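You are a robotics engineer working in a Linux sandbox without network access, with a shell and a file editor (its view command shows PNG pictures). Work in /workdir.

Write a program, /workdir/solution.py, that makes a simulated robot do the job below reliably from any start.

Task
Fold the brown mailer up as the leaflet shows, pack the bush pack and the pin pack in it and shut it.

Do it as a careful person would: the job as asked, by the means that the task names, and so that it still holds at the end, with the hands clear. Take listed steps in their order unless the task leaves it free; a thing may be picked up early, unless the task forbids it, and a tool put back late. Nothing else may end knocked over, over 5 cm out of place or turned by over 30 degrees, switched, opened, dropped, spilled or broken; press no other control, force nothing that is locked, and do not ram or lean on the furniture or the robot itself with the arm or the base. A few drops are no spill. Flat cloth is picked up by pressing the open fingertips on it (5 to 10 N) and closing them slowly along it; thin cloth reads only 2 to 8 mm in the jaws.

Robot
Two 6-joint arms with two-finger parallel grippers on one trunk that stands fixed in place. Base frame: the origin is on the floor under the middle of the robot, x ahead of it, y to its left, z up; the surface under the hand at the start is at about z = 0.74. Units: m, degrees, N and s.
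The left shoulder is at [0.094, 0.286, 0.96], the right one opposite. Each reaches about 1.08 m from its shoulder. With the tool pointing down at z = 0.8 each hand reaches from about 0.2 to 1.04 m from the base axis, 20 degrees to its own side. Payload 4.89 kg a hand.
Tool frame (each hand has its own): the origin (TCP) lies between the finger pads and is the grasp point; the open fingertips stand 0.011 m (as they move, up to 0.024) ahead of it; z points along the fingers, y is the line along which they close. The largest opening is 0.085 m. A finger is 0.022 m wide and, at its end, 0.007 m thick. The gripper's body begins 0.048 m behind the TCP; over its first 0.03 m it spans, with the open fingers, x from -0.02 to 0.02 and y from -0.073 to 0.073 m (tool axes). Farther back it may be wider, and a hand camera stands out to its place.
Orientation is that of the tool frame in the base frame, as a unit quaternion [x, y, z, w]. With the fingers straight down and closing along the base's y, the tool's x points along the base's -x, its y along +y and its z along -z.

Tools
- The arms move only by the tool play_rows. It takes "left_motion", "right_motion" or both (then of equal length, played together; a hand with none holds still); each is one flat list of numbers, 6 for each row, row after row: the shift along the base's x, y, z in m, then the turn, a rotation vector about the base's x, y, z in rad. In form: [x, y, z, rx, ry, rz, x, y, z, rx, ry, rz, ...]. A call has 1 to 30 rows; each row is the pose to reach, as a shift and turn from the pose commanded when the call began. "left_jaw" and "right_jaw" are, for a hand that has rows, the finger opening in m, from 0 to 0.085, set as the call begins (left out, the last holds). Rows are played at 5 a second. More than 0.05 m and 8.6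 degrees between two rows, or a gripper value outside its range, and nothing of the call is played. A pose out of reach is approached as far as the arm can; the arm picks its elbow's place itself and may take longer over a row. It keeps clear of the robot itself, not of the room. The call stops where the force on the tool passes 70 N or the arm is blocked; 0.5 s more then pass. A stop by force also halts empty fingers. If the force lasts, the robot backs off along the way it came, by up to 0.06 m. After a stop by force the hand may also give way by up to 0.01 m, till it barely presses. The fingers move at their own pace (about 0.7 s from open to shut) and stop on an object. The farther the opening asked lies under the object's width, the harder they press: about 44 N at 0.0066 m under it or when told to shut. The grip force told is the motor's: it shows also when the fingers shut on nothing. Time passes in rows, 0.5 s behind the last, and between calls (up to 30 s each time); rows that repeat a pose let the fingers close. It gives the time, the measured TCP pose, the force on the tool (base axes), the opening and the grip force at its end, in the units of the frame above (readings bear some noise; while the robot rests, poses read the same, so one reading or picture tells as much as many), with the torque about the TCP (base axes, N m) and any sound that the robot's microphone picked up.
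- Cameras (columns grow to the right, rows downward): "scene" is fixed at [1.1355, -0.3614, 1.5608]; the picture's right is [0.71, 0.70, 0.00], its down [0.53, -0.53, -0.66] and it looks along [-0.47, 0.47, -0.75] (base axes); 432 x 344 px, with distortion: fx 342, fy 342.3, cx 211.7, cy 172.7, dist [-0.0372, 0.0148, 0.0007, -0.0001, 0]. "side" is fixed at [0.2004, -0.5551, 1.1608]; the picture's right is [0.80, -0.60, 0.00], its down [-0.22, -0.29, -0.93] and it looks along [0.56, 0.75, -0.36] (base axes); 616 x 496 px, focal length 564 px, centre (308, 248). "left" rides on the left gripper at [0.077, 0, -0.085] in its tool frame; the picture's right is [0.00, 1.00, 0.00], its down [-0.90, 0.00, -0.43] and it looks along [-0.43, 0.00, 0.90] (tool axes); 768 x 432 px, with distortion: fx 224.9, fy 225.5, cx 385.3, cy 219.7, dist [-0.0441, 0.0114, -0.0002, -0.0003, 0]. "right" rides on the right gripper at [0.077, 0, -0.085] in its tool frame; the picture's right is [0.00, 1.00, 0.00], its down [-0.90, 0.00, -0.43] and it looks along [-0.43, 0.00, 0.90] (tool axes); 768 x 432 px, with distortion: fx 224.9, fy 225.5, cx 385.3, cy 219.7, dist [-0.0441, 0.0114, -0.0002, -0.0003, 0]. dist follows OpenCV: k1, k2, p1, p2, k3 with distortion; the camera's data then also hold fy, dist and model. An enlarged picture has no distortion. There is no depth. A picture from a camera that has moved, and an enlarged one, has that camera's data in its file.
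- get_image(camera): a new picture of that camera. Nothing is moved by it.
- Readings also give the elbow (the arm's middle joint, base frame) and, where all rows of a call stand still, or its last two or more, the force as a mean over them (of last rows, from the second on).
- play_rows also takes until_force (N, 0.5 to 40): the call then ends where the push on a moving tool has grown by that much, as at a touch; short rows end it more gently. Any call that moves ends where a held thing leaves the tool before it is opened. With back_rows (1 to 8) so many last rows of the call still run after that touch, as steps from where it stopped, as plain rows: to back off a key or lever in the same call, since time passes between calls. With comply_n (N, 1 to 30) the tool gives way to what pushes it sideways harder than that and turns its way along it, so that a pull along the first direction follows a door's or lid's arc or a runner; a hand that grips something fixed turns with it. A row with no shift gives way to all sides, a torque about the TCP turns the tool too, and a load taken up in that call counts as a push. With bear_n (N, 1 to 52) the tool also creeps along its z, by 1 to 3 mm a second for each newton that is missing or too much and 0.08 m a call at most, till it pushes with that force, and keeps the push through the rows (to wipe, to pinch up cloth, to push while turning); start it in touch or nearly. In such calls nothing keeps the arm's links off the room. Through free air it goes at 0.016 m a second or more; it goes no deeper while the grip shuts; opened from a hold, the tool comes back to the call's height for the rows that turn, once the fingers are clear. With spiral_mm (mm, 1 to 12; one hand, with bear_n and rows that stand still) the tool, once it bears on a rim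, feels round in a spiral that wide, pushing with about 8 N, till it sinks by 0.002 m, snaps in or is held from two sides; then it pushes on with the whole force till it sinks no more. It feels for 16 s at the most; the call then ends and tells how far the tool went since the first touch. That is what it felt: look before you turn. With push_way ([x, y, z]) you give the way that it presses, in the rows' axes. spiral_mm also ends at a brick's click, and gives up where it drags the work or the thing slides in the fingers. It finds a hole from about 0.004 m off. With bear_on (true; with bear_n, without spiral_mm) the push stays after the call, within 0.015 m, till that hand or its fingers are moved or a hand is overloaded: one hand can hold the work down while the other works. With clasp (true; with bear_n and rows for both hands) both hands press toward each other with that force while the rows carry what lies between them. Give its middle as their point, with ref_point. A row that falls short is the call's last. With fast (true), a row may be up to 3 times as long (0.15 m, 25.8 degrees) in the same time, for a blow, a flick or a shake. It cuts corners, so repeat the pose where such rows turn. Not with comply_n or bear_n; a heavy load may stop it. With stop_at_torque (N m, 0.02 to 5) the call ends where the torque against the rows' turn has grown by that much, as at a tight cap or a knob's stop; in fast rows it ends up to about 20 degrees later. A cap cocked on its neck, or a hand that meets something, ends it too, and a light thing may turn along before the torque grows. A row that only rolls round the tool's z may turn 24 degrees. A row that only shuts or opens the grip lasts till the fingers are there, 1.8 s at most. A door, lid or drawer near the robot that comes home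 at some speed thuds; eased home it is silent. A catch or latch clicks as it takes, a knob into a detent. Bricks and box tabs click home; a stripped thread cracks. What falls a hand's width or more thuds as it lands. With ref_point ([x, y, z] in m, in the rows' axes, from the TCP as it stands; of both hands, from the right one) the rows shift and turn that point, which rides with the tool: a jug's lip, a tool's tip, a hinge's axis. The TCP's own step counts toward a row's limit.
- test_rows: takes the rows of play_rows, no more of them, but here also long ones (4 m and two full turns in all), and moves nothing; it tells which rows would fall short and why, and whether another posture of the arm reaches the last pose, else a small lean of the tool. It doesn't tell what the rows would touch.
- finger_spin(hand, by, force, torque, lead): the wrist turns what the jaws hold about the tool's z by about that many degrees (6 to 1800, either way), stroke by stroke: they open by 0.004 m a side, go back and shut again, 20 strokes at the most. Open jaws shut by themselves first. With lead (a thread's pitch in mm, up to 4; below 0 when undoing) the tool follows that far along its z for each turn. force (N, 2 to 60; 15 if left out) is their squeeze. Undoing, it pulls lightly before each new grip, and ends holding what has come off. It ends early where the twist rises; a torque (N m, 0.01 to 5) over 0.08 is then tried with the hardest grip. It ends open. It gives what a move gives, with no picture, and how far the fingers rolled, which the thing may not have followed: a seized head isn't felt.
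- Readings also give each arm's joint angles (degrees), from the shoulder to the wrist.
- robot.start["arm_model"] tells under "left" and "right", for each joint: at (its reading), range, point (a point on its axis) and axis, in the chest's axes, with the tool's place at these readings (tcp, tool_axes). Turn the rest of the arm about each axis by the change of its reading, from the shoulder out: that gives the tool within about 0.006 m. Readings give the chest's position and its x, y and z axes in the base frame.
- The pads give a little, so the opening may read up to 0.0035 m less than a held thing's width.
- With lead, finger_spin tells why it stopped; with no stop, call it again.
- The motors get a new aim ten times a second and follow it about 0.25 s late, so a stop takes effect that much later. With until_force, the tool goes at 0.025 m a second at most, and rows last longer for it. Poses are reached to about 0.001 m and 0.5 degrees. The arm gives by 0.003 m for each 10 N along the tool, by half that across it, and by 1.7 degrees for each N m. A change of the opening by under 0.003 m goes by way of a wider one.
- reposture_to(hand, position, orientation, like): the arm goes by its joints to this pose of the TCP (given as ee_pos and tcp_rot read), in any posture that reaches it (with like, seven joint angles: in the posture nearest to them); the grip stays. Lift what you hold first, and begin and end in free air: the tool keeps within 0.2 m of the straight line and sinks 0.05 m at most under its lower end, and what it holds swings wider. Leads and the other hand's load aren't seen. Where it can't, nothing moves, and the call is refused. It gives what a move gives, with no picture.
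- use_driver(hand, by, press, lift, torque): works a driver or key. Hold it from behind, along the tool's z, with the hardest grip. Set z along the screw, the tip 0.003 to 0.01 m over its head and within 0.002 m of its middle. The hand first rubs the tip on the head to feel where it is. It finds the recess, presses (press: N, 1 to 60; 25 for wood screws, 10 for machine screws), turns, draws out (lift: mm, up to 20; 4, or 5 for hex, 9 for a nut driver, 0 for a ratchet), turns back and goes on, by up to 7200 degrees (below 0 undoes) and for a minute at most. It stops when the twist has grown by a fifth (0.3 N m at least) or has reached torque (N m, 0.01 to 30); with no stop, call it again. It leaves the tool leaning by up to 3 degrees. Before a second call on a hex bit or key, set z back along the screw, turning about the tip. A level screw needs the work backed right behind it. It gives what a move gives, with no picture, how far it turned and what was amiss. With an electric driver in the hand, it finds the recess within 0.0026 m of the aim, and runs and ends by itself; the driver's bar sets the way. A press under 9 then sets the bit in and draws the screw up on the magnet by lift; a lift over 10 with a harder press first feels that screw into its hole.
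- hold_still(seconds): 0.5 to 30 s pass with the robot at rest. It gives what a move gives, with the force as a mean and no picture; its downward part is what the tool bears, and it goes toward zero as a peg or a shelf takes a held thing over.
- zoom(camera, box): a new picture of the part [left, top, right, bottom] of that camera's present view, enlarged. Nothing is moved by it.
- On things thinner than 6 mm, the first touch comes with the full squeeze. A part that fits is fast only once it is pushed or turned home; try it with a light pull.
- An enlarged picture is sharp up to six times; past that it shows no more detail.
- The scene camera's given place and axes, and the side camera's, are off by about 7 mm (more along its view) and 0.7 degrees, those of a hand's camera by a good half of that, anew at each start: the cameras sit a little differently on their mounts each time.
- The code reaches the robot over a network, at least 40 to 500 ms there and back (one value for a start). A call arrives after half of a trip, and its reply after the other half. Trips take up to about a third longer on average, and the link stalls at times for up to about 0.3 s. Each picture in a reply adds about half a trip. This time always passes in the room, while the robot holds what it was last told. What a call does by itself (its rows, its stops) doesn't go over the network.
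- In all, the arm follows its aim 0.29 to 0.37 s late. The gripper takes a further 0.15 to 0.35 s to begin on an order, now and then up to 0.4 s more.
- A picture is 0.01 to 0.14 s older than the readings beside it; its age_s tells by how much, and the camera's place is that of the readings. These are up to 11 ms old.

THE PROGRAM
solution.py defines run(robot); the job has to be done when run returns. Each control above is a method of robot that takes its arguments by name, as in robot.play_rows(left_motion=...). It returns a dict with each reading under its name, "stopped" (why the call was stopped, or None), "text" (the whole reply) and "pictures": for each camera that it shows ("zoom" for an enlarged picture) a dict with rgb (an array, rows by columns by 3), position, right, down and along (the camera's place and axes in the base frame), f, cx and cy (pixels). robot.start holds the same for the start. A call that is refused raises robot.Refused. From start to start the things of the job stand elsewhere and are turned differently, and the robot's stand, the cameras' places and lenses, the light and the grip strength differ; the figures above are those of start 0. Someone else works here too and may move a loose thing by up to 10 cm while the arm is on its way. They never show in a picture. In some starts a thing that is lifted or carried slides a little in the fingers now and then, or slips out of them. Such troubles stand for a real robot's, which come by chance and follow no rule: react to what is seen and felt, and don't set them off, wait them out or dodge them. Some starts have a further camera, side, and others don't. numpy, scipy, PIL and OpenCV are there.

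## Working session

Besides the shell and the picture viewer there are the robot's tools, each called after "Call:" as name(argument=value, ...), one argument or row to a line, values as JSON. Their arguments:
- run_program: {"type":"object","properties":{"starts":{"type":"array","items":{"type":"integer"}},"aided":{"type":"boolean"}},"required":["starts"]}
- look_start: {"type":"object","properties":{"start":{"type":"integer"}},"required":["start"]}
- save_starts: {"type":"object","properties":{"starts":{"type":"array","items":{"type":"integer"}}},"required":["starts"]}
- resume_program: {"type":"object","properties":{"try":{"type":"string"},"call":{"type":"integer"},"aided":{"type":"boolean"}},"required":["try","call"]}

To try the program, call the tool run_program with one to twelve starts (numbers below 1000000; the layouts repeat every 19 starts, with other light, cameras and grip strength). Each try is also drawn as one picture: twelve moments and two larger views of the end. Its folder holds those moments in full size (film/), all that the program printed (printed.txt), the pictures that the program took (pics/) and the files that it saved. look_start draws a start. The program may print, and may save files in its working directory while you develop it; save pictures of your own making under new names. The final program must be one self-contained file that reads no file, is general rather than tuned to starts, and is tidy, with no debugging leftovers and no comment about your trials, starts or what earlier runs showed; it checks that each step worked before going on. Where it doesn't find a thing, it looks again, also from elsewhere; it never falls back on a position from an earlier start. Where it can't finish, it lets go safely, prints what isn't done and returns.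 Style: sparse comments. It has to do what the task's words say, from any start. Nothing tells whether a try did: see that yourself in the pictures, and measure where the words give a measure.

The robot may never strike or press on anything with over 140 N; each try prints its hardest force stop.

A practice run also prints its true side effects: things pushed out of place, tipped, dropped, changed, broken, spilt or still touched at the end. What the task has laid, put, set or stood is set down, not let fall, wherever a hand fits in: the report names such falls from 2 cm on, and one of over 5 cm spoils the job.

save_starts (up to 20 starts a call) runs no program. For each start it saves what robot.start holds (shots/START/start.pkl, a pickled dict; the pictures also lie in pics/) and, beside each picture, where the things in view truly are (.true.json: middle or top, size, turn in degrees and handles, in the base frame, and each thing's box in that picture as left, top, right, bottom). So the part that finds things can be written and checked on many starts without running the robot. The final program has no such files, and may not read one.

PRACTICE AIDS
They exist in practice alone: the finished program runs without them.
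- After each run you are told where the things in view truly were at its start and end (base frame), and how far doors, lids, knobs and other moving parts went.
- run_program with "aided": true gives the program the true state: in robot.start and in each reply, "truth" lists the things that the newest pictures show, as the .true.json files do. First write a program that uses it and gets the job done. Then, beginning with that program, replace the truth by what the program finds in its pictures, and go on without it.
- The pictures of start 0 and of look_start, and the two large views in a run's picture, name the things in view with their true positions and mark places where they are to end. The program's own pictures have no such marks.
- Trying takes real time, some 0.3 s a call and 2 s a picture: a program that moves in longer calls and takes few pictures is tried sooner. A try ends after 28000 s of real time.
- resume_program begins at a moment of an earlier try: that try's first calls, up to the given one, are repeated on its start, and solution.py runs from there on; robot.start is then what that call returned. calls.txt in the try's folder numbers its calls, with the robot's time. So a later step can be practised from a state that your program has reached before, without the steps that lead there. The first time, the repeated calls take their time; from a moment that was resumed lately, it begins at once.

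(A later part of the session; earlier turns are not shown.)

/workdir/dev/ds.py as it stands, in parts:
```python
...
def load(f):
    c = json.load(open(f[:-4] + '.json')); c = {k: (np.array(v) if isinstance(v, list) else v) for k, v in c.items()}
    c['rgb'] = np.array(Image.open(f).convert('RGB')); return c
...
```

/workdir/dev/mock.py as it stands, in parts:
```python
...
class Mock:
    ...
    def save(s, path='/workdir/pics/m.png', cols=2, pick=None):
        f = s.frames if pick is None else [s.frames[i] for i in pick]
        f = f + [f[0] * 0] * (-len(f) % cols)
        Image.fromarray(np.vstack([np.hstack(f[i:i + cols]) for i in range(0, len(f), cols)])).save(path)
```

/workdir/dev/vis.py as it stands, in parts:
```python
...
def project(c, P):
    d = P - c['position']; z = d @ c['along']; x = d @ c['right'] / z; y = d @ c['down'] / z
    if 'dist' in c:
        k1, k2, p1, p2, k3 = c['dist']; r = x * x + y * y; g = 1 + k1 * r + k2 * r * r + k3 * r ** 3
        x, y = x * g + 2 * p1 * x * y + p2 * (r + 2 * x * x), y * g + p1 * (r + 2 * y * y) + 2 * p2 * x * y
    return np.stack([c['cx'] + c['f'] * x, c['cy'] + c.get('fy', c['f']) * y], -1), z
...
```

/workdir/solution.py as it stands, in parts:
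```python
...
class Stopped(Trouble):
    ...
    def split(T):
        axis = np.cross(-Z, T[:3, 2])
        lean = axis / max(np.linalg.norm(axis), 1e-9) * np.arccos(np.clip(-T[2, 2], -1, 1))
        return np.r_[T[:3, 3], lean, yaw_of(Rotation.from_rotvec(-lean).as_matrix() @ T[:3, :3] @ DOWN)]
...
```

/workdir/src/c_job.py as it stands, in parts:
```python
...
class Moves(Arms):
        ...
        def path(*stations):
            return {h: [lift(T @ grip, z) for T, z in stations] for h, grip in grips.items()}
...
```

Call:
run_program(
  starts=[15031,72408,163552,238917,305664,417230,526781,643095,758426,881379],
)

```text
start 15031: the program ran to its end; ended at 916 s after 372 calls; force stops 0; side effects: none; picture: runs/048_start15031/film.png
truly, at the start (base frame, m): brown mailer middle [0.786, 0.031, 0.741], turned -118.0 degrees; bush pack middle [0.66, 0.268, 0.748], turned -89.0 degrees; brown mailer inside top [0.789, 0.029, 0.743], turned -118.0 degrees; pin pack middle [0.802, -0.314, 0.748], turned -54.0 degrees; brown mailer right inner wall middle [0.7, -0.129, 0.741], turned to -0.0 degrees (shut 90.0, open 0.0); brown mailer right wall top middle [0.715, -0.101, 0.741], turned to -0.0 degrees (shut 90.0, open 0.0); brown mailer left front ear middle [0.767, 0.163, 0.741], turned to -0.0 degrees (shut 90.0, open 0.0); brown mailer right outer wall middle [0.73, -0.073, 0.741], turned to -0.0 degrees (shut 90.0, open 0.0); brown mailer right back ear middle [0.805, -0.101, 0.741], turned to 0.0 degrees (shut 90.0, open 0.0); brown mailer front wall middle [0.715, 0.069, 0.741], turned to 0.0 degrees (shut 90.0, open 0.0); brown mailer right lid wing middle [0.88, -0.131, 0.741], turned to 0.0 degrees (shut 90.0, open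 0.0); brown mailer right front ear middle [0.665, -0.027, 0.741], turned to -0.0 degrees (shut 90.0, open 0.0); brown mailer left outer wall middle [0.841, 0.134, 0.741], turned to -0.0 degrees (shut 90.0, open 0.0); brown mailer left wall top middle [0.856, 0.163, 0.741], turned to -0.0 degrees (shut 90.0, open 0.0); brown mailer left inner wall middle [0.871, 0.191, 0.741], turned to -0.0 degrees (shut 90.0, open 0.0); brown mailer back wall middle [0.857, -0.007, 0.741], turned to -0.0 degrees (shut 90.0, open 0.0)
truly, at the end (base frame, m): brown mailer middle [0.705, 0.08, 0.741], turned -89.0 degrees; bush pack middle [0.706, 0.08, 0.751], turned -179.0 degrees; brown mailer inside top [0.709, 0.08, 0.743], turned -89.0 degrees; pin pack middle [0.706, 0.077, 0.767], turned -90.0 degrees; brown mailer left wall top middle [0.704, 0.166, 0.799], turned to 91.1 degrees (shut 90.0, open 0.0); brown mailer left front ear middle [0.675, 0.165, 0.769], turned to 89.4 degrees (shut 90.0, open 0.0); brown mailer left outer wall middle [0.704, 0.169, 0.771], turned to 89.5 degrees (shut 90.0, open 0.0); brown mailer left inner wall middle [0.704, 0.162, 0.771], turned to 88.2 degrees (shut 90.0, open 0.0); brown mailer left lid wing middle [0.706, 0.156, 0.776], turned to 93.2 degrees (shut 90.0, open 0.0); brown mailer left back ear middle [0.733, 0.166, 0.769], turned to 89.4 degrees (shut 90.0, open 0.0); brown mailer lid middle [0.706, 0.08, 0.797], turned to 92.0 degrees (shut 90.0, open 0.0); brown mailer front wall middle [0.654, 0.08, 0.77], turned to 89.8 degrees (shut 90.0, open 0.0); brown mailer tuck flap middle [0.657, 0.08, 0.769], turned to 87.5 degrees (shut 90.0, open 0.0)
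truly, parts that move: brown mailer right inner wall turns from 90 (shut) to 0 (open) degrees: -0 at the start, -0 to 108.1 on the way, 90.5 at the end; brown mailer right wall top turns from 90 (shut) to 0 (open) degrees: -0 at the start, -0.2 to 98 on the way, 88.8 at the end; brown mailer left front ear turns from 90 (shut) to 0 (open) degrees: -0 at the start, -39.2 to 157.3 on the way, 89.4 at the end; brown mailer right outer wall turns from 90 (shut) to 0 (open) degrees: -0 at the start, -0.4 to 90.5 on the way, 89.5 at the end; brown mailer right back ear turns from 90 (shut) to 0 (open) degrees: 0 at the start, -28.4 to 152.7 on the way, 89.4 at the end; brown mailer front wall turns from 90 (shut) to 0 (open) degrees: 0 at the start, 0 to 151.4 on the way, 89.8 at the end; brown mailer right lid wing turns from 90 (shut) to 0 (open) degrees: 0 at the start, 0 to 160.9 on the way, 92.8 at the end; brown mailer right front ear turns from 90 (shut) to 0 (open) degrees: -0 at the start, -39.2 to 158 on the way, 89.4 at the end

start 72408: the program ran to its end; ended at 896 s after 346 calls; force stops 0; side effects: none; picture: runs/048_start72408/film.png
truly, at the start (base frame, m): brown mailer middle [0.848, 0.08, 0.741], turned 39.0 degrees; bush pack middle [0.8, 0.383, 0.748], turned 51.0 degrees; brown mailer inside top [0.845, 0.083, 0.743], turned 39.0 degrees; pin pack middle [0.785, -0.271, 0.748], turned -13.0 degrees; brown mailer tuck flap middle [0.701, 0.263, 0.741], turned to -0.0 degrees (shut 90.0, open 0.0); brown mailer left inner wall middle [0.706, -0.033, 0.741], turned to -0.0 degrees (shut 90.0, open 0.0); brown mailer left lid wing middle [0.671, 0.143, 0.741], turned to 0.0 degrees (shut 90.0, open 0.0); brown mailer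 lid middle [0.748, 0.204, 0.741], turned to -0.0 degrees (shut 90.0, open 0.0); brown mailer left wall top middle [0.731, -0.014, 0.741], turned to -0.0 degrees (shut 90.0, open 0.0); brown mailer left front ear middle [0.813, -0.049, 0.741], turned to -0.0 degrees (shut 90.0, open 0.0); brown mailer right lid wing middle [0.825, 0.266, 0.741], turned to 0.0 degrees (shut 90.0, open 0.0); brown mailer left outer wall middle [0.756, 0.007, 0.741], turned to -0.0 degrees (shut 90.0, open 0.0); brown mailer back wall middle [0.797, 0.143, 0.741], turned to -0.0 degrees (shut 90.0, open 0.0); brown mailer left back ear middle [0.714, 0.075, 0.741], turned to 0.0 degrees (shut 90.0, open 0.0)
truly, at the end (base frame, m): brown mailer middle [0.766, 0.082, 0.741], turned -88.0 degrees; bush pack middle [0.77, 0.082, 0.751], turned 2.0 degrees; brown mailer inside top [0.77, 0.082, 0.743], turned -88.0 degrees; pin pack middle [0.767, 0.082, 0.767], turned -88.0 degrees; brown mailer left wall top middle [0.764, 0.167, 0.8], turned to 88.1 degrees (shut 90.0, open 0.0); brown mailer left front ear middle [0.734, 0.166, 0.769], turned to 89.4 degrees (shut 90.0, open 0.0); brown mailer left outer wall middle [0.764, 0.17, 0.771], turned to 89.5 degrees (shut 90.0, open 0.0); brown mailer left inner wall middle [0.764, 0.163, 0.772], turned to 91.1 degrees (shut 90.0, open 0.0); brown mailer left lid wing middle [0.765, 0.158, 0.776], turned to 93.4 degrees (shut 90.0, open 0.0); brown mailer left back ear middle [0.792, 0.168, 0.769], turned to 89.5 degrees (shut 90.0, open 0.0); brown mailer front wall middle [0.714, 0.08, 0.77], turned to 89.2 degrees (shut 90.0, open 0.0); brown mailer tuck flap middle [0.717, 0.08, 0.769], turned to 88.1 degrees (shut 90.0, open 0.0);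 brown mailer lid middle [0.767, 0.082, 0.797], turned to 91.4 degrees (shut 90.0, open 0.0)
truly, parts that move: brown mailer tuck flap turns from 90 (shut) to 0 (open) degrees: -0 at the start, -1.9 to 121.7 on the way, 88.1 at the end; brown mailer left inner wall turns from 90 (shut) to 0 (open) degrees: -0 at the start, -0 to 108.8 on the way, 91.1 at the end; brown mailer left lid wing turns from 90 (shut) to 0 (open) degrees: 0 at the start, 0 to 161 on the way, 93.4 at the end; brown mailer lid turns from 90 (shut) to 0 (open) degrees: -0 at the start, -38.8 to 91.4 on the way, 91.4 at the end; brown mailer left wall top turns from 90 (shut) to 0 (open) degrees: -0 at the start, -0 to 97.9 on the way, 88.1 at the end; brown mailer left front ear turns from 90 (shut) to 0 (open) degrees: -0 at the start, -30.1 to 159 on the way, 89.4 at the end; brown mailer right lid wing turns from 90 (shut) to 0 (open) degrees: 0 at the start, 0 to 159.3 on the way, 92.7 at the end; brown mailer left outer wall turns from 90 (shut) to 0 (open) degrees: -0 at the start, -1 to 90.5 on the way, 89.5 at the end

start 163552: the program ran to its end; ended at 987 s after 377 calls; force stops 0; side effects: none; picture: runs/048_start163552/film.png
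truly, at the start (base frame, m): brown mailer middle [0.783, 0.286, 0.741], turned -179.0 degrees; bush pack middle [0.693, 0.479, 0.748], turned 139.0 degrees; brown mailer inside top [0.783, 0.282, 0.743], turned -179.0 degrees; pin pack middle [0.756, -0.219, 0.748], turned 145.0 degrees; brown mailer right front ear middle [0.674, 0.362, 0.741], turned to -0.0 degrees (shut 90.0, open 0.0); brown mailer right inner wall middle [0.602, 0.281, 0.741], turned to -0.0 degrees (shut 90.0, open 0.0); brown mailer right wall top middle [0.633, 0.282, 0.741], turned to -0.0 degrees (shut 90.0, open 0.0); brown mailer right outer wall middle [0.666, 0.283, 0.741], turned to -0.0 degrees (shut 90.0, open 0.0); brown mailer right lid wing middle [0.689, 0.124, 0.741], turned to 0.0 degrees (shut 90.0, open 0.0); brown mailer front wall middle [0.781, 0.366, 0.741], turned to 0.0 degrees (shut 90.0, open 0.0); brown mailer tuck flap middle [0.789, 0.051, 0.741], turned to -0.0 degrees (shut 90.0, open 0.0); brown mailer right back ear middle [0.678, 0.204, 0.741], turned to 0.0 degrees (shut 90.0, open 0.0); brown mailer lid middle [0.787, 0.126, 0.741], turned to -0.0 degrees (shut 90.0, open 0.0)
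truly, at the end (base frame, m): brown mailer middle [0.662, 0.078, 0.741], turned -90.0 degrees; bush pack middle [0.665, 0.077, 0.751], turned 179.0 degrees; brown mailer inside top [0.666, 0.078, 0.743], turned -90.0 degrees; pin pack middle [0.665, 0.077, 0.767], turned 90.0 degrees; brown mailer left wall top middle [0.663, 0.163, 0.799], turned to 93.3 degrees (shut 90.0, open 0.0); brown mailer left front ear middle [0.633, 0.163, 0.769], turned to 89.4 degrees (shut 90.0, open 0.0); brown mailer left outer wall middle [0.663, 0.166, 0.771], turned to 89.5 degrees (shut 90.0, open 0.0); brown mailer left inner wall middle [0.663, 0.159, 0.771], turned to 86.0 degrees (shut 90.0, open 0.0); brown mailer left lid wing middle [0.664, 0.153, 0.776], turned to 94.9 degrees (shut 90.0, open 0.0); brown mailer left back ear middle [0.691, 0.163, 0.769], turned to 89.5 degrees (shut 90.0, open 0.0); brown mailer lid middle [0.663, 0.078, 0.797], turned to 91.4 degrees (shut 90.0, open 0.0); brown mailer front wall middle [0.611, 0.078, 0.77], turned to 89.2 degrees (shut 90.0, open 0.0); brown mailer tuck flap middle [0.614, 0.078, 0.769], turned to 88.1 degrees (shut 90.0, open 0.0); brown mailer back wall middle [0.713, 0.078, 0.771], turned to 91.2 degrees (shut 90.0, open 0.0)
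truly, parts that move: brown mailer right front ear turns from 90 (shut) to 0 (open) degrees: -0 at the start, -43.4 to 153.4 on the way, 89.4 at the end; brown mailer right inner wall turns from 90 (shut) to 0 (open) degrees: -0 at the start, -0 to 109.3 on the way, 87.6 at the end; brown mailer right wall top turns from 90 (shut) to 0 (open) degrees: -0 at the start, -0 to 99.2 on the way, 91.7 at the end; brown mailer right outer wall turns from 90 (shut) to 0 (open) degrees: -0 at the start, -0 to 90.4 on the way, 89.5 at the end; brown mailer right lid wing turns from 90 (shut) to 0 (open) degrees: 0 at the start, 0 to 161.4 on the way, 89.9 at the end; brown mailer front wall turns from 90 (shut) to 0 (open) degrees: 0 at the start, 0 to 152.5 on the way, 89.2 at the end; brown mailer tuck flap turns from 90 (shut) to 0 (open) degrees: -0 at the start, -4.6 to 120 on the way, 88.1 at the end; brown mailer right back ear turns from 90 (shut) to 0 (open) degrees: 0 at the start, -58.3 to 151 on the way, 89.5 at the end

start 238917: the program ran to its end; ended at 857 s after 317 calls; force stops 0; side effects: none; picture: runs/048_start238917/film.png
truly, at the start (base frame, m): brown mailer middle [0.783, -0.165, 0.741], turned -39.0 degrees; bush pack middle [0.757, 0.146, 0.748], turned 0.0 degrees; brown mailer inside top [0.785, -0.162, 0.743], turned -39.0 degrees; pin pack middle [0.846, -0.481, 0.748], turned 45.0 degrees; brown mailer left inner wall middle [0.641, -0.052, 0.741], turned to -0.0 degrees (shut 90.0, open 0.0); brown mailer left wall top middle [0.666, -0.072, 0.741], turned to -0.0 degrees (shut 90.0, open 0.0); brown mailer left back ear middle [0.748, -0.037, 0.741], turned to 0.0 degrees (shut 90.0, open 0.0); brown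 mailer left outer wall middle [0.691, -0.092, 0.741], turned to -0.0 degrees (shut 90.0, open 0.0); brown mailer left lid wing middle [0.806, 0.021, 0.741], turned to 0.0 degrees (shut 90.0, open 0.0); brown mailer left front ear middle [0.649, -0.16, 0.741], turned to -0.0 degrees (shut 90.0, open 0.0); brown mailer front wall middle [0.733, -0.228, 0.741], turned to 0.0 degrees (shut 90.0, open 0.0); brown mailer back wall middle [0.833, -0.102, 0.741], turned to -0.0 degrees (shut 90.0, open 0.0); brown mailer right front ear middle [0.817, -0.294, 0.741], turned to -0.0 degrees (shut 90.0, open 0.0); brown mailer lid middle [0.882, -0.041, 0.741], turned to -0.0 degrees (shut 90.0, open 0.0); brown mailer tuck flap middle [0.929, 0.018, 0.741], turned to -0.0 degrees (shut 90.0, open 0.0); brown mailer right outer wall middle [0.875, -0.239, 0.741], turned to -0.0 degrees (shut 90.0, open 0.0)
truly, at the end (base frame, m): brown mailer middle [0.709, 0.081, 0.741], turned -90.0 degrees; bush pack middle [0.711, 0.081, 0.751], turned -1.0 degrees; brown mailer inside top [0.713, 0.081, 0.743], turned -90.0 degrees; pin pack middle [0.71, 0.083, 0.767], turned 90.0 degrees; brown mailer left wall top middle [0.708, 0.166, 0.799], turned to 92.9 degrees (shut 90.0, open 0.0); brown mailer left front ear middle [0.679, 0.166, 0.769], turned to 89.4 degrees (shut 90.0, open 0.0); brown mailer left outer wall middle [0.708, 0.169, 0.771], turned to 89.5 degrees (shut 90.0, open 0.0); brown mailer left inner wall middle [0.708, 0.162, 0.771], turned to 86.4 degrees (shut 90.0, open 0.0); brown mailer left lid wing middle [0.709, 0.156, 0.776], turned to 94.0 degrees (shut 90.0, open 0.0); brown mailer left back ear middle [0.737, 0.166, 0.769], turned to 89.5 degrees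 (shut 90.0, open 0.0); brown mailer front wall middle [0.657, 0.081, 0.77], turned to 89.3 degrees (shut 90.0, open 0.0); brown mailer lid middle [0.709, 0.081, 0.797], turned to 91.5 degrees (shut 90.0, open 0.0); brown mailer tuck flap middle [0.66, 0.081, 0.769], turned to 88.0 degrees (shut 90.0, open 0.0)
truly, parts that move: brown mailer left inner wall turns from 90 (shut) to 0 (open) degrees: -0 at the start, -0 to 109.4 on the way, 86.4 at the end; brown mailer left wall top turns from 90 (shut) to 0 (open) degrees: -0 at the start, -0 to 99.3 on the way, 92.9 at the end; brown mailer left back ear turns from 90 (shut) to 0 (open) degrees: 0 at the start, -55.2 to 152.8 on the way, 89.5 at the end; brown mailer left outer wall turns from 90 (shut) to 0 (open) degrees: -0 at the start, -1.7 to 90.4 on the way, 89.5 at the end; brown mailer left lid wing turns from 90 (shut) to 0 (open) degrees: 0 at the start, 0 to 161.5 on the way, 94 at the end; brown mailer left front ear turns from 90 (shut) to 0 (open) degrees: -0 at the start, -35.8 to 157.2 on the way, 89.4 at the end; brown mailer front wall turns from 90 (shut) to 0 (open) degrees: 0 at the start, 0 to 150.5 on the way, 89.3 at the end; brown mailer back wall turns from 90 (shut) to 0 (open) degrees: -0 at the start, -0 to 155.4 on the way, 91.1 at the end

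start 305664: the program ran to its end; ended at 719 s after 317 calls; force stops 0; side effects: none; picture: runs/048_start305664/film.png
truly, at the start (base frame, m): brown mailer middle [0.783, -0.166, 0.741], turned -39.0 degrees; bush pack middle [0.757, 0.145, 0.748], turned 0.0 degrees; brown mailer inside top [0.785, -0.162, 0.743], turned -39.0 degrees; pin pack middle [0.846, -0.481, 0.748], turned 45.0 degrees; brown mailer left inner wall middle [0.641, -0.053, 0.741], turned to -0.0 degrees (shut 90.0, open 0.0); brown mailer left wall top middle [0.665, -0.072, 0.741], turned to -0.0 degrees (shut 90.0, open 0.0); brown mailer front wall middle [0.733, -0.228, 0.741], turned to 0.0 degrees (shut 90.0, open 0.0); brown mailer left back ear middle [0.748, -0.037, 0.741], turned to 0.0 degrees (shut 90.0, open 0.0); brown mailer right front ear middle [0.817, -0.294, 0.741], turned to -0.0 degrees (shut 90.0, open 0.0); brown mailer left outer wall middle [0.691, -0.092, 0.741], turned to -0.0 degrees (shut 90.0, open 0.0); brown mailer left lid wing middle [0.806, 0.02, 0.741], turned to 0.0 degrees (shut 90.0, open 0.0); brown mailer left front ear middle [0.649, -0.16, 0.741], turned to -0.0 degrees (shut 90.0, open 0.0); brown mailer right outer wall middle [0.874, -0.239, 0.741], turned to -0.0 degrees (shut 90.0, open 0.0); brown mailer right wall top middle [0.9, -0.259, 0.741], turned to -0.0 degrees (shut 90.0, open 0.0); brown mailer back wall middle [0.833, -0.103, 0.741], turned to -0.0 degrees (shut 90.0, open 0.0); brown mailer right inner wall middle [0.924, -0.279, 0.741], turned to -0.0 degrees (shut 90.0, open 0.0)
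truly, at the end (base frame, m): brown mailer middle [0.71, 0.081, 0.741], turned -90.0 degrees; bush pack middle [0.713, 0.082, 0.751], turned -1.0 degrees; brown mailer inside top [0.714, 0.081, 0.743], turned -90.0 degrees; pin pack middle [0.711, 0.083, 0.767], turned 89.0 degrees; brown mailer left wall top middle [0.711, 0.166, 0.799], turned to 92.3 degrees (shut 90.0, open 0.0); brown mailer left front ear middle [0.681, 0.167, 0.769], turned to 89.4 degrees (shut 90.0, open 0.0); brown mailer left outer wall middle [0.711, 0.17, 0.771], turned to 89.5 degrees (shut 90.0, open 0.0); brown mailer left inner wall middle [0.711, 0.163, 0.771], turned to 87.0 degrees (shut 90.0, open 0.0); brown mailer left lid wing middle [0.711, 0.157, 0.776], turned to 91.9 degrees (shut 90.0, open 0.0); brown mailer left back ear middle [0.739, 0.166, 0.769], turned to 89.5 degrees (shut 90.0, open 0.0); brown mailer front wall middle [0.658, 0.082, 0.77], turned to 89.2 degrees (shut 90.0, open 0.0); brown mailer lid middle [0.71, 0.081, 0.797], turned to 91.4 degrees (shut 90.0, open 0.0); brown mailer tuck flap middle [0.661, 0.082, 0.769], turned to 88.2 degrees (shut 90.0, open 0.0)
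truly, parts that move: brown mailer left inner wall turns from 90 (shut) to 0 (open) degrees: -0 at the start, -0 to 108.9 on the way, 87 at the end; brown mailer left wall top turns from 90 (shut) to 0 (open) degrees: -0 at the start, -0 to 99.2 on the way, 92.3 at the end; brown mailer front wall turns from 90 (shut) to 0 (open) degrees: 0 at the start, 0 to 149.4 on the way, 89.2 at the end; brown mailer left back ear turns from 90 (shut) to 0 (open) degrees: 0 at the start, -52 to 151.4 on the way, 89.5 at the end; brown mailer right front ear turns from 90 (shut) to 0 (open) degrees: -0 at the start, -31.2 to 158.1 on the way, 89.4 at the end; brown mailer left outer wall turns from 90 (shut) to 0 (open) degrees: -0 at the start, -1.7 to 90.4 on the way, 89.5 at the end; brown mailer left lid wing turns from 90 (shut) to 0 (open) degrees: 0 at the start, 0 to 159.8 on the way, 91.9 at the end; brown mailer left front ear turns from 90 (shut) to 0 (open) degrees: -0 at the start, -31.2 to 159.1 on the way, 89.4 at the end

start 417230: the program ran to its end; ended at 788 s after 334 calls; force stops 0; side effects: none; picture: runs/048_start417230/film.png
truly, at the start (base frame, m): brown mailer middle [0.802, 0.097, 0.741], turned -5.0 degrees; bush pack middle [0.652, 0.462, 0.748], turned 94.0 degrees; brown mailer inside top [0.802, 0.101, 0.743], turned -5.0 degrees; pin pack middle [0.692, -0.061, 0.748], turned 148.0 degrees; brown mailer left front ear middle [0.687, 0.028, 0.741], turned to -0.0 degrees (shut 90.0, open 0.0); brown mailer left lid wing middle [0.719, 0.265, 0.741], turned to 0.0 degrees (shut 90.0, open 0.0); brown mailer left inner wall middle [0.621, 0.114, 0.741], turned to -0.0 degrees (shut 90.0, open 0.0); brown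 mailer left back ear middle [0.702, 0.185, 0.741], turned to 0.0 degrees (shut 90.0, open 0.0); brown mailer front wall middle [0.794, 0.017, 0.741], turned to 0.0 degrees (shut 90.0, open 0.0); brown mailer left wall top middle [0.652, 0.111, 0.741], turned to -0.0 degrees (shut 90.0, open 0.0); brown mailer left outer wall middle [0.685, 0.108, 0.741], turned to -0.0 degrees (shut 90.0, open 0.0); brown mailer lid middle [0.817, 0.256, 0.741], turned to -0.0 degrees (shut 90.0, open 0.0); brown mailer tuck flap middle [0.824, 0.33, 0.741], turned to -0.0 degrees (shut 90.0, open 0.0); brown mailer right front ear middle [0.901, 0.008, 0.741], turned to -0.0 degrees (shut 90.0, open 0.0); brown mailer back wall middle [0.809, 0.177, 0.741], turned to -0.0 degrees (shut 90.0, open 0.0)
truly, at the end (base frame, m): brown mailer middle [0.663, 0.082, 0.741], turned -90.0 degrees; bush pack middle [0.668, 0.084, 0.751], turned -179.0 degrees; brown mailer inside top [0.667, 0.082, 0.743], turned -90.0 degrees; pin pack middle [0.666, 0.085, 0.767], turned 89.0 degrees; brown mailer left wall top middle [0.663, 0.167, 0.799], turned to 93.5 degrees (shut 90.0, open 0.0); brown mailer left front ear middle [0.634, 0.167, 0.769], turned to 89.4 degrees (shut 90.0, open 0.0); brown mailer left outer wall middle [0.663, 0.171, 0.771], turned to 89.5 degrees (shut 90.0, open 0.0); brown mailer left inner wall middle [0.663, 0.164, 0.771], turned to 85.7 degrees (shut 90.0, open 0.0); brown mailer left lid wing middle [0.664, 0.157, 0.776], turned to 95.2 degrees (shut 90.0, open 0.0); brown mailer left back ear middle [0.691, 0.167, 0.769], turned to 89.5 degrees (shut 90.0, open 0.0); brown mailer lid middle [0.663, 0.082, 0.797], turned to 91.3 degrees (shut 90.0, open 0.0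); brown mailer front wall middle [0.611, 0.082, 0.77], turned to 89.1 degrees (shut 90.0, open 0.0); brown mailer tuck flap middle [0.614, 0.082, 0.769], turned to 88.3 degrees (shut 90.0, open 0.0); brown mailer back wall middle [0.714, 0.082, 0.771], turned to 91.3 degrees (shut 90.0, open 0.0)
truly, parts that move: brown mailer left front ear turns from 90 (shut) to 0 (open) degrees: -0 at the start, -48.3 to 157.9 on the way, 89.4 at the end; brown mailer left lid wing turns from 90 (shut) to 0 (open) degrees: 0 at the start, 0 to 165.6 on the way, 95.2 at the end; brown mailer left inner wall turns from 90 (shut) to 0 (open) degrees: -0 at the start, -0 to 109 on the way, 85.7 at the end; brown mailer left back ear turns from 90 (shut) to 0 (open) degrees: 0 at the start, -49.1 to 150.5 on the way, 89.5 at the end; brown mailer front wall turns from 90 (shut) to 0 (open) degrees: 0 at the start, 0 to 153.9 on the way, 89.1 at the end; brown mailer left wall top turns from 90 (shut) to 0 (open) degrees: -0 at the start, -0 to 99.3 on the way, 93.5 at the end; brown mailer left outer wall turns from 90 (shut) to 0 (open) degrees: -0 at the start, -1.5 to 90.4 on the way, 89.5 at the end; brown mailer lid turns from 90 (shut) to 0 (open) degrees: -0 at the start, -40.6 to 91.3 on the way, 91.3 at the end

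start 526781: the program ran to its end; ended at 917 s after 391 calls; force stops 0; side effects: none; picture: runs/048_start526781/film.png
truly, at the start (base frame, m): brown mailer middle [0.71, 0.037, 0.741], turned 128.0 degrees; bush pack middle [0.682, 0.317, 0.748], turned -108.0 degrees; brown mailer inside top [0.706, 0.034, 0.743], turned 128.0 degrees; pin pack middle [0.822, -0.2, 0.748], turned 179.0 degrees; brown mailer left lid wing middle [0.644, -0.139, 0.741], turned to 0.0 degrees (shut 90.0, open 0.0); brown mailer left back ear middle [0.713, -0.097, 0.741], turned to 0.0 degrees (shut 90.0, open 0.0); brown mailer lid middle [0.584, -0.062, 0.741], turned to -0.0 degrees (shut 90.0, open 0.0); brown mailer left inner wall middle [0.821, -0.106, 0.741], turned to -0.0 degrees (shut 90.0, open 0.0); brown mailer left wall top middle [0.802, -0.081, 0.741], turned to -0.0 degrees (shut 90.0, open 0.0); brown mailer tuck flap middle [0.525, -0.108, 0.741], turned to -0.0 degrees (shut 90.0, open 0.0); brown mailer left outer wall middle [0.782, -0.056, 0.741], turned to -0.0 degrees (shut 90.0, open 0.0); brown mailer back wall middle [0.646, -0.013, 0.741], turned to -0.0 degrees (shut 90.0, open 0.0); brown mailer left front ear middle [0.838, 0.001, 0.741], turned to -0.0 degrees (shut 90.0, open 0.0); brown mailer right lid wing middle [0.523, 0.016, 0.741], turned to 0.0 degrees (shut 90.0, open 0.0); brown mailer right front ear middle [0.706, 0.17, 0.741], turned to -0.0 degrees (shut 90.0, open 0.0); brown mailer right inner wall middle [0.598, 0.18, 0.741], turned to 0.0 degrees (shut 90.0, open 0.0)
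truly, at the end (base frame, m): brown mailer middle [0.657, 0.081, 0.741], turned -89.0 degrees; bush pack middle [0.66, 0.082, 0.751], turned -179.0 degrees; brown mailer inside top [0.661, 0.081, 0.743], turned -89.0 degrees; pin pack middle [0.658, 0.08, 0.767], turned 92.0 degrees; brown mailer left wall top middle [0.655, 0.166, 0.799], turned to 93.1 degrees (shut 90.0, open 0.0); brown mailer left front ear middle [0.627, 0.166, 0.769], turned to 89.4 degrees (shut 90.0, open 0.0); brown mailer left outer wall middle [0.655, 0.17, 0.771], turned to 89.5 degrees (shut 90.0, open 0.0); brown mailer left inner wall middle [0.656, 0.162, 0.771], turned to 86.2 degrees (shut 90.0, open 0.0); brown mailer left lid wing middle [0.658, 0.157, 0.776], turned to 93.0 degrees (shut 90.0, open 0.0); brown mailer left back ear middle [0.684, 0.167, 0.769], turned to 89.4 degrees (shut 90.0, open 0.0); brown mailer lid middle [0.658, 0.081, 0.797], turned to 92.3 degrees (shut 90.0, open 0.0); brown mailer front wall middle [0.605, 0.08, 0.77], turned to 90.1 degrees (shut 90.0, open 0.0); brown mailer tuck flap middle [0.608, 0.08, 0.769], turned to 87.2 degrees (shut 90.0, open 0.0); brown mailer back wall middle [0.708, 0.082, 0.771], turned to 90.4 degrees (shut 90.0, open 0.0)
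truly, parts that move: brown mailer left lid wing turns from 90 (shut) to 0 (open) degrees: 0 at the start, 0 to 160.9 on the way, 93 at the end; brown mailer left back ear turns from 90 (shut) to 0 (open) degrees: 0 at the start, -58.6 to 151.3 on the way, 89.4 at the end; brown mailer lid turns from 90 (shut) to 0 (open) degrees: -0 at the start, -40.2 to 92.3 on the way, 92.3 at the end; brown mailer left inner wall turns from 90 (shut) to 0 (open) degrees: -0 at the start, -0 to 109.3 on the way, 86.2 at the end; brown mailer left wall top turns from 90 (shut) to 0 (open) degrees: -0 at the start, -0.1 to 99.2 on the way, 93.1 at the end; brown mailer tuck flap turns from 90 (shut) to 0 (open) degrees: -0 at the start, -4.6 to 118.8 on the way, 87.2 at the end; brown mailer left outer wall turns from 90 (shut) to 0 (open) degrees: -0 at the start, -1.6 to 90.4 on the way, 89.5 at the end; brown mailer back wall turns from 90 (shut) to 0 (open) degrees: -0 at the start, -0 to 156.5 on the way, 90.4 at the end

start 643095: the program ran to its end; ended at 802 s after 345 calls; force stops 0; side effects: none; picture: runs/048_start643095/film.png
truly, at the start (base frame, m): brown mailer middle [0.786, 0.031, 0.741], turned -118.0 degrees; bush pack middle [0.66, 0.268, 0.748], turned -89.0 degrees; brown mailer inside top [0.789, 0.029, 0.743], turned -118.0 degrees; pin pack middle [0.802, -0.314, 0.748], turned -54.0 degrees; brown mailer left front ear middle [0.767, 0.163, 0.741], turned to -0.0 degrees (shut 90.0, open 0.0); brown mailer left wall top middle [0.856, 0.163, 0.741], turned to -0.0 degrees (shut 90.0, open 0.0); brown mailer left inner wall middle [0.871, 0.191, 0.741], turned to -0.0 degrees (shut 90.0, open 0.0); brown mailer right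 inner wall middle [0.7, -0.129, 0.741], turned to -0.0 degrees (shut 90.0, open 0.0); brown mailer left outer wall middle [0.841, 0.134, 0.741], turned to -0.0 degrees (shut 90.0, open 0.0); brown mailer front wall middle [0.715, 0.069, 0.741], turned to 0.0 degrees (shut 90.0, open 0.0); brown mailer right wall top middle [0.715, -0.101, 0.741], turned to -0.0 degrees (shut 90.0, open 0.0); brown mailer right outer wall middle [0.73, -0.073, 0.741], turned to -0.0 degrees (shut 90.0, open 0.0); brown mailer right front ear middle [0.665, -0.027, 0.741], turned to -0.0 degrees (shut 90.0, open 0.0); brown mailer left back ear middle [0.906, 0.088, 0.741], turned to 0.0 degrees (shut 90.0, open 0.0); brown mailer right back ear middle [0.805, -0.101, 0.741], turned to 0.0 degrees (shut 90.0, open 0.0); brown mailer back wall middle [0.857, -0.007, 0.741], turned to -0.0 degrees (shut 90.0, open 0.0)
truly, at the end (base frame, m): brown mailer middle [0.707, 0.081, 0.741], turned -89.0 degrees; bush pack middle [0.709, 0.08, 0.751], turned -178.0 degrees; brown mailer inside top [0.711, 0.081, 0.743], turned -89.0 degrees; pin pack middle [0.706, 0.077, 0.767], turned -89.0 degrees; brown mailer left wall top middle [0.705, 0.166, 0.799], turned to 92.4 degrees (shut 90.0, open 0.0); brown mailer left front ear middle [0.676, 0.166, 0.769], turned to 89.4 degrees (shut 90.0, open 0.0); brown mailer left outer wall middle [0.705, 0.17, 0.771], turned to 89.5 degrees (shut 90.0, open 0.0); brown mailer left inner wall middle [0.705, 0.163, 0.771], turned to 86.9 degrees (shut 90.0, open 0.0); brown mailer left lid wing middle [0.707, 0.157, 0.776], turned to 92.7 degrees (shut 90.0, open 0.0); brown mailer left back ear middle [0.733, 0.167, 0.769], turned to 89.4 degrees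 (shut 90.0, open 0.0); brown mailer lid middle [0.707, 0.081, 0.797], turned to 91.9 degrees (shut 90.0, open 0.0); brown mailer front wall middle [0.655, 0.08, 0.77], turned to 89.7 degrees (shut 90.0, open 0.0); brown mailer tuck flap middle [0.658, 0.08, 0.769], turned to 87.6 degrees (shut 90.0, open 0.0)
truly, parts that move: brown mailer left front ear turns from 90 (shut) to 0 (open) degrees: -0 at the start, -35 to 158 on the way, 89.4 at the end; brown mailer left wall top turns from 90 (shut) to 0 (open) degrees: -0 at the start, -0.1 to 99.2 on the way, 92.4 at the end; brown mailer left inner wall turns from 90 (shut) to 0 (open) degrees: -0 at the start, -0 to 105.5 on the way, 86.9 at the end; brown mailer right inner wall turns from 90 (shut) to 0 (open) degrees: -0 at the start, -0 to 109 on the way, 89 at the end; brown mailer left outer wall turns from 90 (shut) to 0 (open) degrees: -0 at the start, -1.8 to 90.4 on the way, 89.5 at the end; brown mailer front wall turns from 90 (shut) to 0 (open) degrees: 0 at the start, 0 to 150.3 on the way, 89.7 at the end; brown mailer right wall top turns from 90 (shut) to 0 (open) degrees: -0 at the start, -0.1 to 99.3 on the way, 90.3 at the end; brown mailer right outer wall turns from 90 (shut) to 0 (open) degrees: -0 at the start, -0 to 90.4 on the way, 89.5 at the end

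start 758426: the program ran to its end; ended at 761 s after 324 calls; force stops 0; side effects: none; picture: runs/048_start758426/film.png
truly, at the start (base frame, m): brown mailer middle [0.713, 0.04, 0.741], turned -105.0 degrees; bush pack middle [0.731, 0.39, 0.748], turned -113.0 degrees; brown mailer inside top [0.716, 0.039, 0.743], turned -105.0 degrees; pin pack middle [0.693, -0.322, 0.748], turned -40.0 degrees; brown mailer right inner wall middle [0.667, -0.135, 0.741], turned to -0.0 degrees (shut 90.0, open 0.0); brown mailer right front ear middle [0.609, -0.044, 0.741], turned to -0.0 degrees (shut 90.0, open 0.0); brown mailer right wall top middle [0.675, -0.105, 0.741], turned to -0.0 degrees (shut 90.0, open 0.0); brown mailer right outer wall middle [0.683, -0.074, 0.741], turned to -0.0 degrees (shut 90.0, open 0.0); brown mailer right back ear middle [0.762, -0.084, 0.741], turned to 0.0 degrees (shut 90.0, open 0.0); brown mailer left front ear middle [0.663, 0.164, 0.741], turned to -0.0 degrees (shut 90.0, open 0.0); brown mailer front wall middle [0.635, 0.06, 0.741], turned to 0.0 degrees (shut 90.0, open 0.0); brown mailer left wall top middle [0.751, 0.185, 0.741], turned to -0.0 degrees (shut 90.0, open 0.0); brown mailer left outer wall middle [0.742, 0.154, 0.741], turned to -0.0 degrees (shut 90.0, open 0.0); brown mailer left inner wall middle [0.759, 0.215, 0.741], turned to -0.0 degrees (shut 90.0, open 0.0); brown mailer right lid wing middle [0.842, -0.096, 0.741], turned to 0.0 degrees (shut 90.0, open 0.0); brown mailer back wall middle [0.791, 0.019, 0.741], turned to -0.0 degrees (shut 90.0, open 0.0)
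truly, at the end (base frame, m): brown mailer middle [0.708, 0.081, 0.741], turned -88.0 degrees; bush pack middle [0.712, 0.08, 0.751], turned -178.0 degrees; brown mailer inside top [0.712, 0.081, 0.743], turned -88.0 degrees; pin pack middle [0.709, 0.078, 0.767], turned -88.0 degrees; brown mailer left wall top middle [0.706, 0.166, 0.799], turned to 93.3 degrees (shut 90.0, open 0.0); brown mailer left front ear middle [0.676, 0.165, 0.769], turned to 89.4 degrees (shut 90.0, open 0.0); brown mailer left outer wall middle [0.705, 0.17, 0.771], turned to 89.5 degrees (shut 90.0, open 0.0); brown mailer left inner wall middle [0.706, 0.163, 0.771], turned to 85.9 degrees (shut 90.0, open 0.0); brown mailer left lid wing middle [0.707, 0.157, 0.776], turned to 93.3 degrees (shut 90.0, open 0.0); brown mailer left back ear middle [0.734, 0.167, 0.769], turned to 89.5 degrees (shut 90.0, open 0.0); brown mailer lid middle [0.708, 0.081, 0.797], turned to 91.5 degrees (shut 90.0, open 0.0); brown mailer front wall middle [0.656, 0.08, 0.77], turned to 89.3 degrees (shut 90.0, open 0.0); brown mailer tuck flap middle [0.659, 0.08, 0.769], turned to 88.1 degrees (shut 90.0, open 0.0)
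truly, parts that move: brown mailer right inner wall turns from 90 (shut) to 0 (open) degrees: -0 at the start, -0 to 109.1 on the way, 87.3 at the end; brown mailer right front ear turns from 90 (shut) to 0 (open) degrees: -0 at the start, -36.1 to 154.5 on the way, 89.4 at the end; brown mailer right wall top turns from 90 (shut) to 0 (open) degrees: -0 at the start, -0.1 to 99.4 on the way, 91.9 at the end; brown mailer right outer wall turns from 90 (shut) to 0 (open) degrees: -0 at the start, -0 to 90.4 on the way, 89.5 at the end; brown mailer right back ear turns from 90 (shut) to 0 (open) degrees: 0 at the start, -50.4 to 152.7 on the way, 89.5 at the end; brown mailer left front ear turns from 90 (shut) to 0 (open) degrees: -0 at the start, -36.1 to 159.9 on the way, 89.4 at the end; brown mailer front wall turns from 90 (shut) to 0 (open) degrees: 0 at the start, 0 to 150.7 on the way, 89.3 at the end; brown mailer left wall top turns from 90 (shut) to 0 (open) degrees: -0 at the start, -0 to 99.2 on the way, 93.3 at the end

start 881379: the program ran to its end; ended at 774 s after 333 calls; force stops 0; side effects: none; picture: runs/048_start881379/film.png
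truly, at the start (base frame, m): brown mailer middle [0.767, 0.016, 0.741], turned -83.0 degrees; bush pack middle [0.794, 0.414, 0.748], turned -69.0 degrees; brown mailer inside top [0.771, 0.017, 0.743], turned -83.0 degrees; pin pack middle [0.796, -0.234, 0.748], turned 164.0 degrees; brown mailer left inner wall middle [0.743, 0.196, 0.741], turned to -0.0 degrees (shut 90.0, open 0.0); brown mailer left wall top middle [0.747, 0.165, 0.741], turned to -0.0 degrees (shut 90.0, open 0.0); brown mailer left front ear middle [0.674, 0.113, 0.741], turned to -0.0 degrees (shut 90.0, open 0.0); brown mailer left outer wall middle [0.751, 0.133, 0.741], turned to -0.0 degrees (shut 90.0, open 0.0); brown mailer left back ear middle [0.831, 0.133, 0.741], turned to 0.0 degrees (shut 90.0, open 0.0); brown mailer front wall middle [0.687, 0.006, 0.741], turned to 0.0 degrees (shut 90.0, open 0.0)
truly, at the end (base frame, m): brown mailer middle [0.757, 0.077, 0.741], turned -91.0 degrees; bush pack middle [0.758, 0.075, 0.751], turned 0.0 degrees; brown mailer inside top [0.761, 0.077, 0.743], turned -91.0 degrees; pin pack middle [0.757, 0.071, 0.767], turned 89.0 degrees; brown mailer left wall top middle [0.758, 0.162, 0.799], turned to 91.9 degrees (shut 90.0, open 0.0); brown mailer left front ear middle [0.729, 0.162, 0.769], turned to 89.4 degrees (shut 90.0, open 0.0); brown mailer left outer wall middle [0.759, 0.165, 0.771], turned to 89.5 degrees (shut 90.0, open 0.0); brown mailer left inner wall middle [0.758, 0.158, 0.771], turned to 87.3 degrees (shut 90.0, open 0.0); brown mailer left lid wing middle [0.76, 0.153, 0.776], turned to 92.4 degrees (shut 90.0, open 0.0); brown mailer left back ear middle [0.787, 0.161, 0.769], turned to 89.4 degrees (shut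 90.0, open 0.0); brown mailer front wall middle [0.706, 0.077, 0.77], turned to 89.8 degrees (shut 90.0, open 0.0); brown mailer tuck flap middle [0.709, 0.077, 0.769], turned to 87.5 degrees (shut 90.0, open 0.0); brown mailer lid middle [0.758, 0.077, 0.797], turned to 92.0 degrees (shut 90.0, open 0.0)
truly, parts that move: brown mailer left inner wall turns from 90 (shut) to 0 (open) degrees: -0 at the start, -0 to 109.2 on the way, 87.3 at the end; brown mailer left wall top turns from 90 (shut) to 0 (open) degrees: -0 at the start, -0 to 99.2 on the way, 91.9 at the end; brown mailer left front ear turns from 90 (shut) to 0 (open) degrees: -0 at the start, -34.3 to 160.5 on the way, 89.4 at the end; brown mailer left outer wall turns from 90 (shut) to 0 (open) degrees: -0 at the start, -1.7 to 90.4 on the way, 89.5 at the end; brown mailer left back ear turns from 90 (shut) to 0 (open) degrees: 0 at the start, -52.1 to 152.3 on the way, 89.4 at the end; brown mailer front wall turns from 90 (shut) to 0 (open) degrees: 0 at the start, 0 to 150.2 on the way, 89.8 at the end; brown mailer right inner wall turns from 90 (shut) to 0 (open) degrees: -0 at the start, -0 to 109.5 on the way, 89 at the end; brown mailer right wall top turns from 90 (shut) to 0 (open) degrees: -0 at the start, -0.1 to 99.2 on the way, 90.2 at the end
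```

```bash
cd /workdir; cp solution.py dev/final_048.py; for d in runs/048_*; do echo "$d: $(cat $d/printed.txt | wc -c) $(cmp $d/solution.py solution.py && echo same) $(ls $d/pics | wc -l)"; done; ls runs/048_start15031/film; cat dev/crop.py; python3 - <<'EOF'
from PIL import Image, ImageDraw
import glob
ds=sorted(glob.glob('/workdir/runs/048_*'))
W=Image.new('RGB',(5*384,2*2*260),'black')
for i,d in enumerate(ds):
    f=sorted(glob.glob(d+'/film/*'))
    im=Image.open(f[-1]).convert('RGB'); print(d[-12:],f[-1].split('/')[-1],im.size)
EOF
```

```text
runs/048_start15031: 0 same 132
runs/048_start163552: 0 same 150
runs/048_start238917: 0 same 114
runs/048_start305664: 0 same 114
runs/048_start417230: 0 same 126
runs/048_start526781: 0 same 160
runs/048_start643095: 0 same 128
runs/048_start72408: 0 same 128
runs/048_start758426: 0 same 118
runs/048_start881379: 0 same 124
00_0s.png
01_43s.png
02_65s.png
03_104s.png
04_154s.png
05_229s.png
06_289s.png
07_409s.png
08_571s.png
09_743s.png
10_826s.png
11_916s.png
import glob, numpy as np, cv2, sys
from PIL import Image
sys.path.insert(0,'/workdir/dev'); import vis
p=np.array(eval(sys.argv[1])); r=int(sys.argv[2]); tiles=[]
for f in sys.argv[3:]:
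    c=vis.load(f); uv,_=vis.project(c,p); u,v=np.clip(uv,0,[767,431]).astype(int)
    a=np.pad(c['rgb'],((r,r),(r,r),(0,0)))[v:v+2*r,u:u+2*r]
    a=cv2.resize(a,(320,320),interpolation=cv2.INTER_CUBIC); cv2.putText(a,f.split('/')[-1],(4,14),0,.5,(255,255,0),1); tiles.append(a)
n=min(4,len(tiles)); tiles+=[tiles[0]*0]*(-len(tiles)%n)
Image.fromarray(np.vstack([np.hstack(tiles[i:i+n]) for i in range(0,len(tiles),n)])).save('/workdir/pics/s.png')
8_start15031 11_916s.png (640, 400)
_start163552 11_987s.png (640, 400)
_start238917 11_857s.png (640, 400)
_start305664 11_719s.png (640, 400)
_start417230 11_788s.png (640, 400)
_start526781 11_917s.png (640, 400)
_start643095 11_802s.png (640, 400)
8_start72408 11_896s.png (640, 400)
_start758426 11_761s.png (640, 400)
_start881379 11_774s.png (640, 400)
```

```bash
cd /workdir; cat > dev/ends.py <<'EOF'
import sys, glob, numpy as np, cv2
from PIL import Image
sys.path.insert(0,'/workdir/dev'); import vis
tiles=[]
for d in sorted(glob.glob('/workdir/runs/%s_*'%sys.argv[1])):
    fs=sorted(glob.glob(d+'/pics/*.png'))[-2:]
    for f in fs:
        c=vis.load(f); best=None
        p=np.array([float(np.clip(c['position'][0]+0.08,0.6,0.8)),0.08,0.77]); uv,_=vis.project(c,p); u,v=np.clip(uv,0,[767,431]).astype(int); r=80
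        a=np.pad(c['rgb'],((r,r),(r,r),(0,0)))[v:v+2*r,u:u+2*r]
        a=cv2.resize(a,(300,300),interpolation=cv2.INTER_CUBIC); cv2.putText(a,d.split('start')[-1]+' '+f.split('_')[-1][:-4],(4,14),0,.5,(255,255,0),1); tiles.append(a)
n=4; tiles+=[tiles[0]*0]*(-len(tiles)%n)
Image.fromarray(np.vstack([np.hstack(tiles[i:i+n]) for i in range(0,len(tiles),n)])).save('/workdir/pics/ends.png')
EOF
python3 dev/ends.py 048
```

```text
(no output)
```

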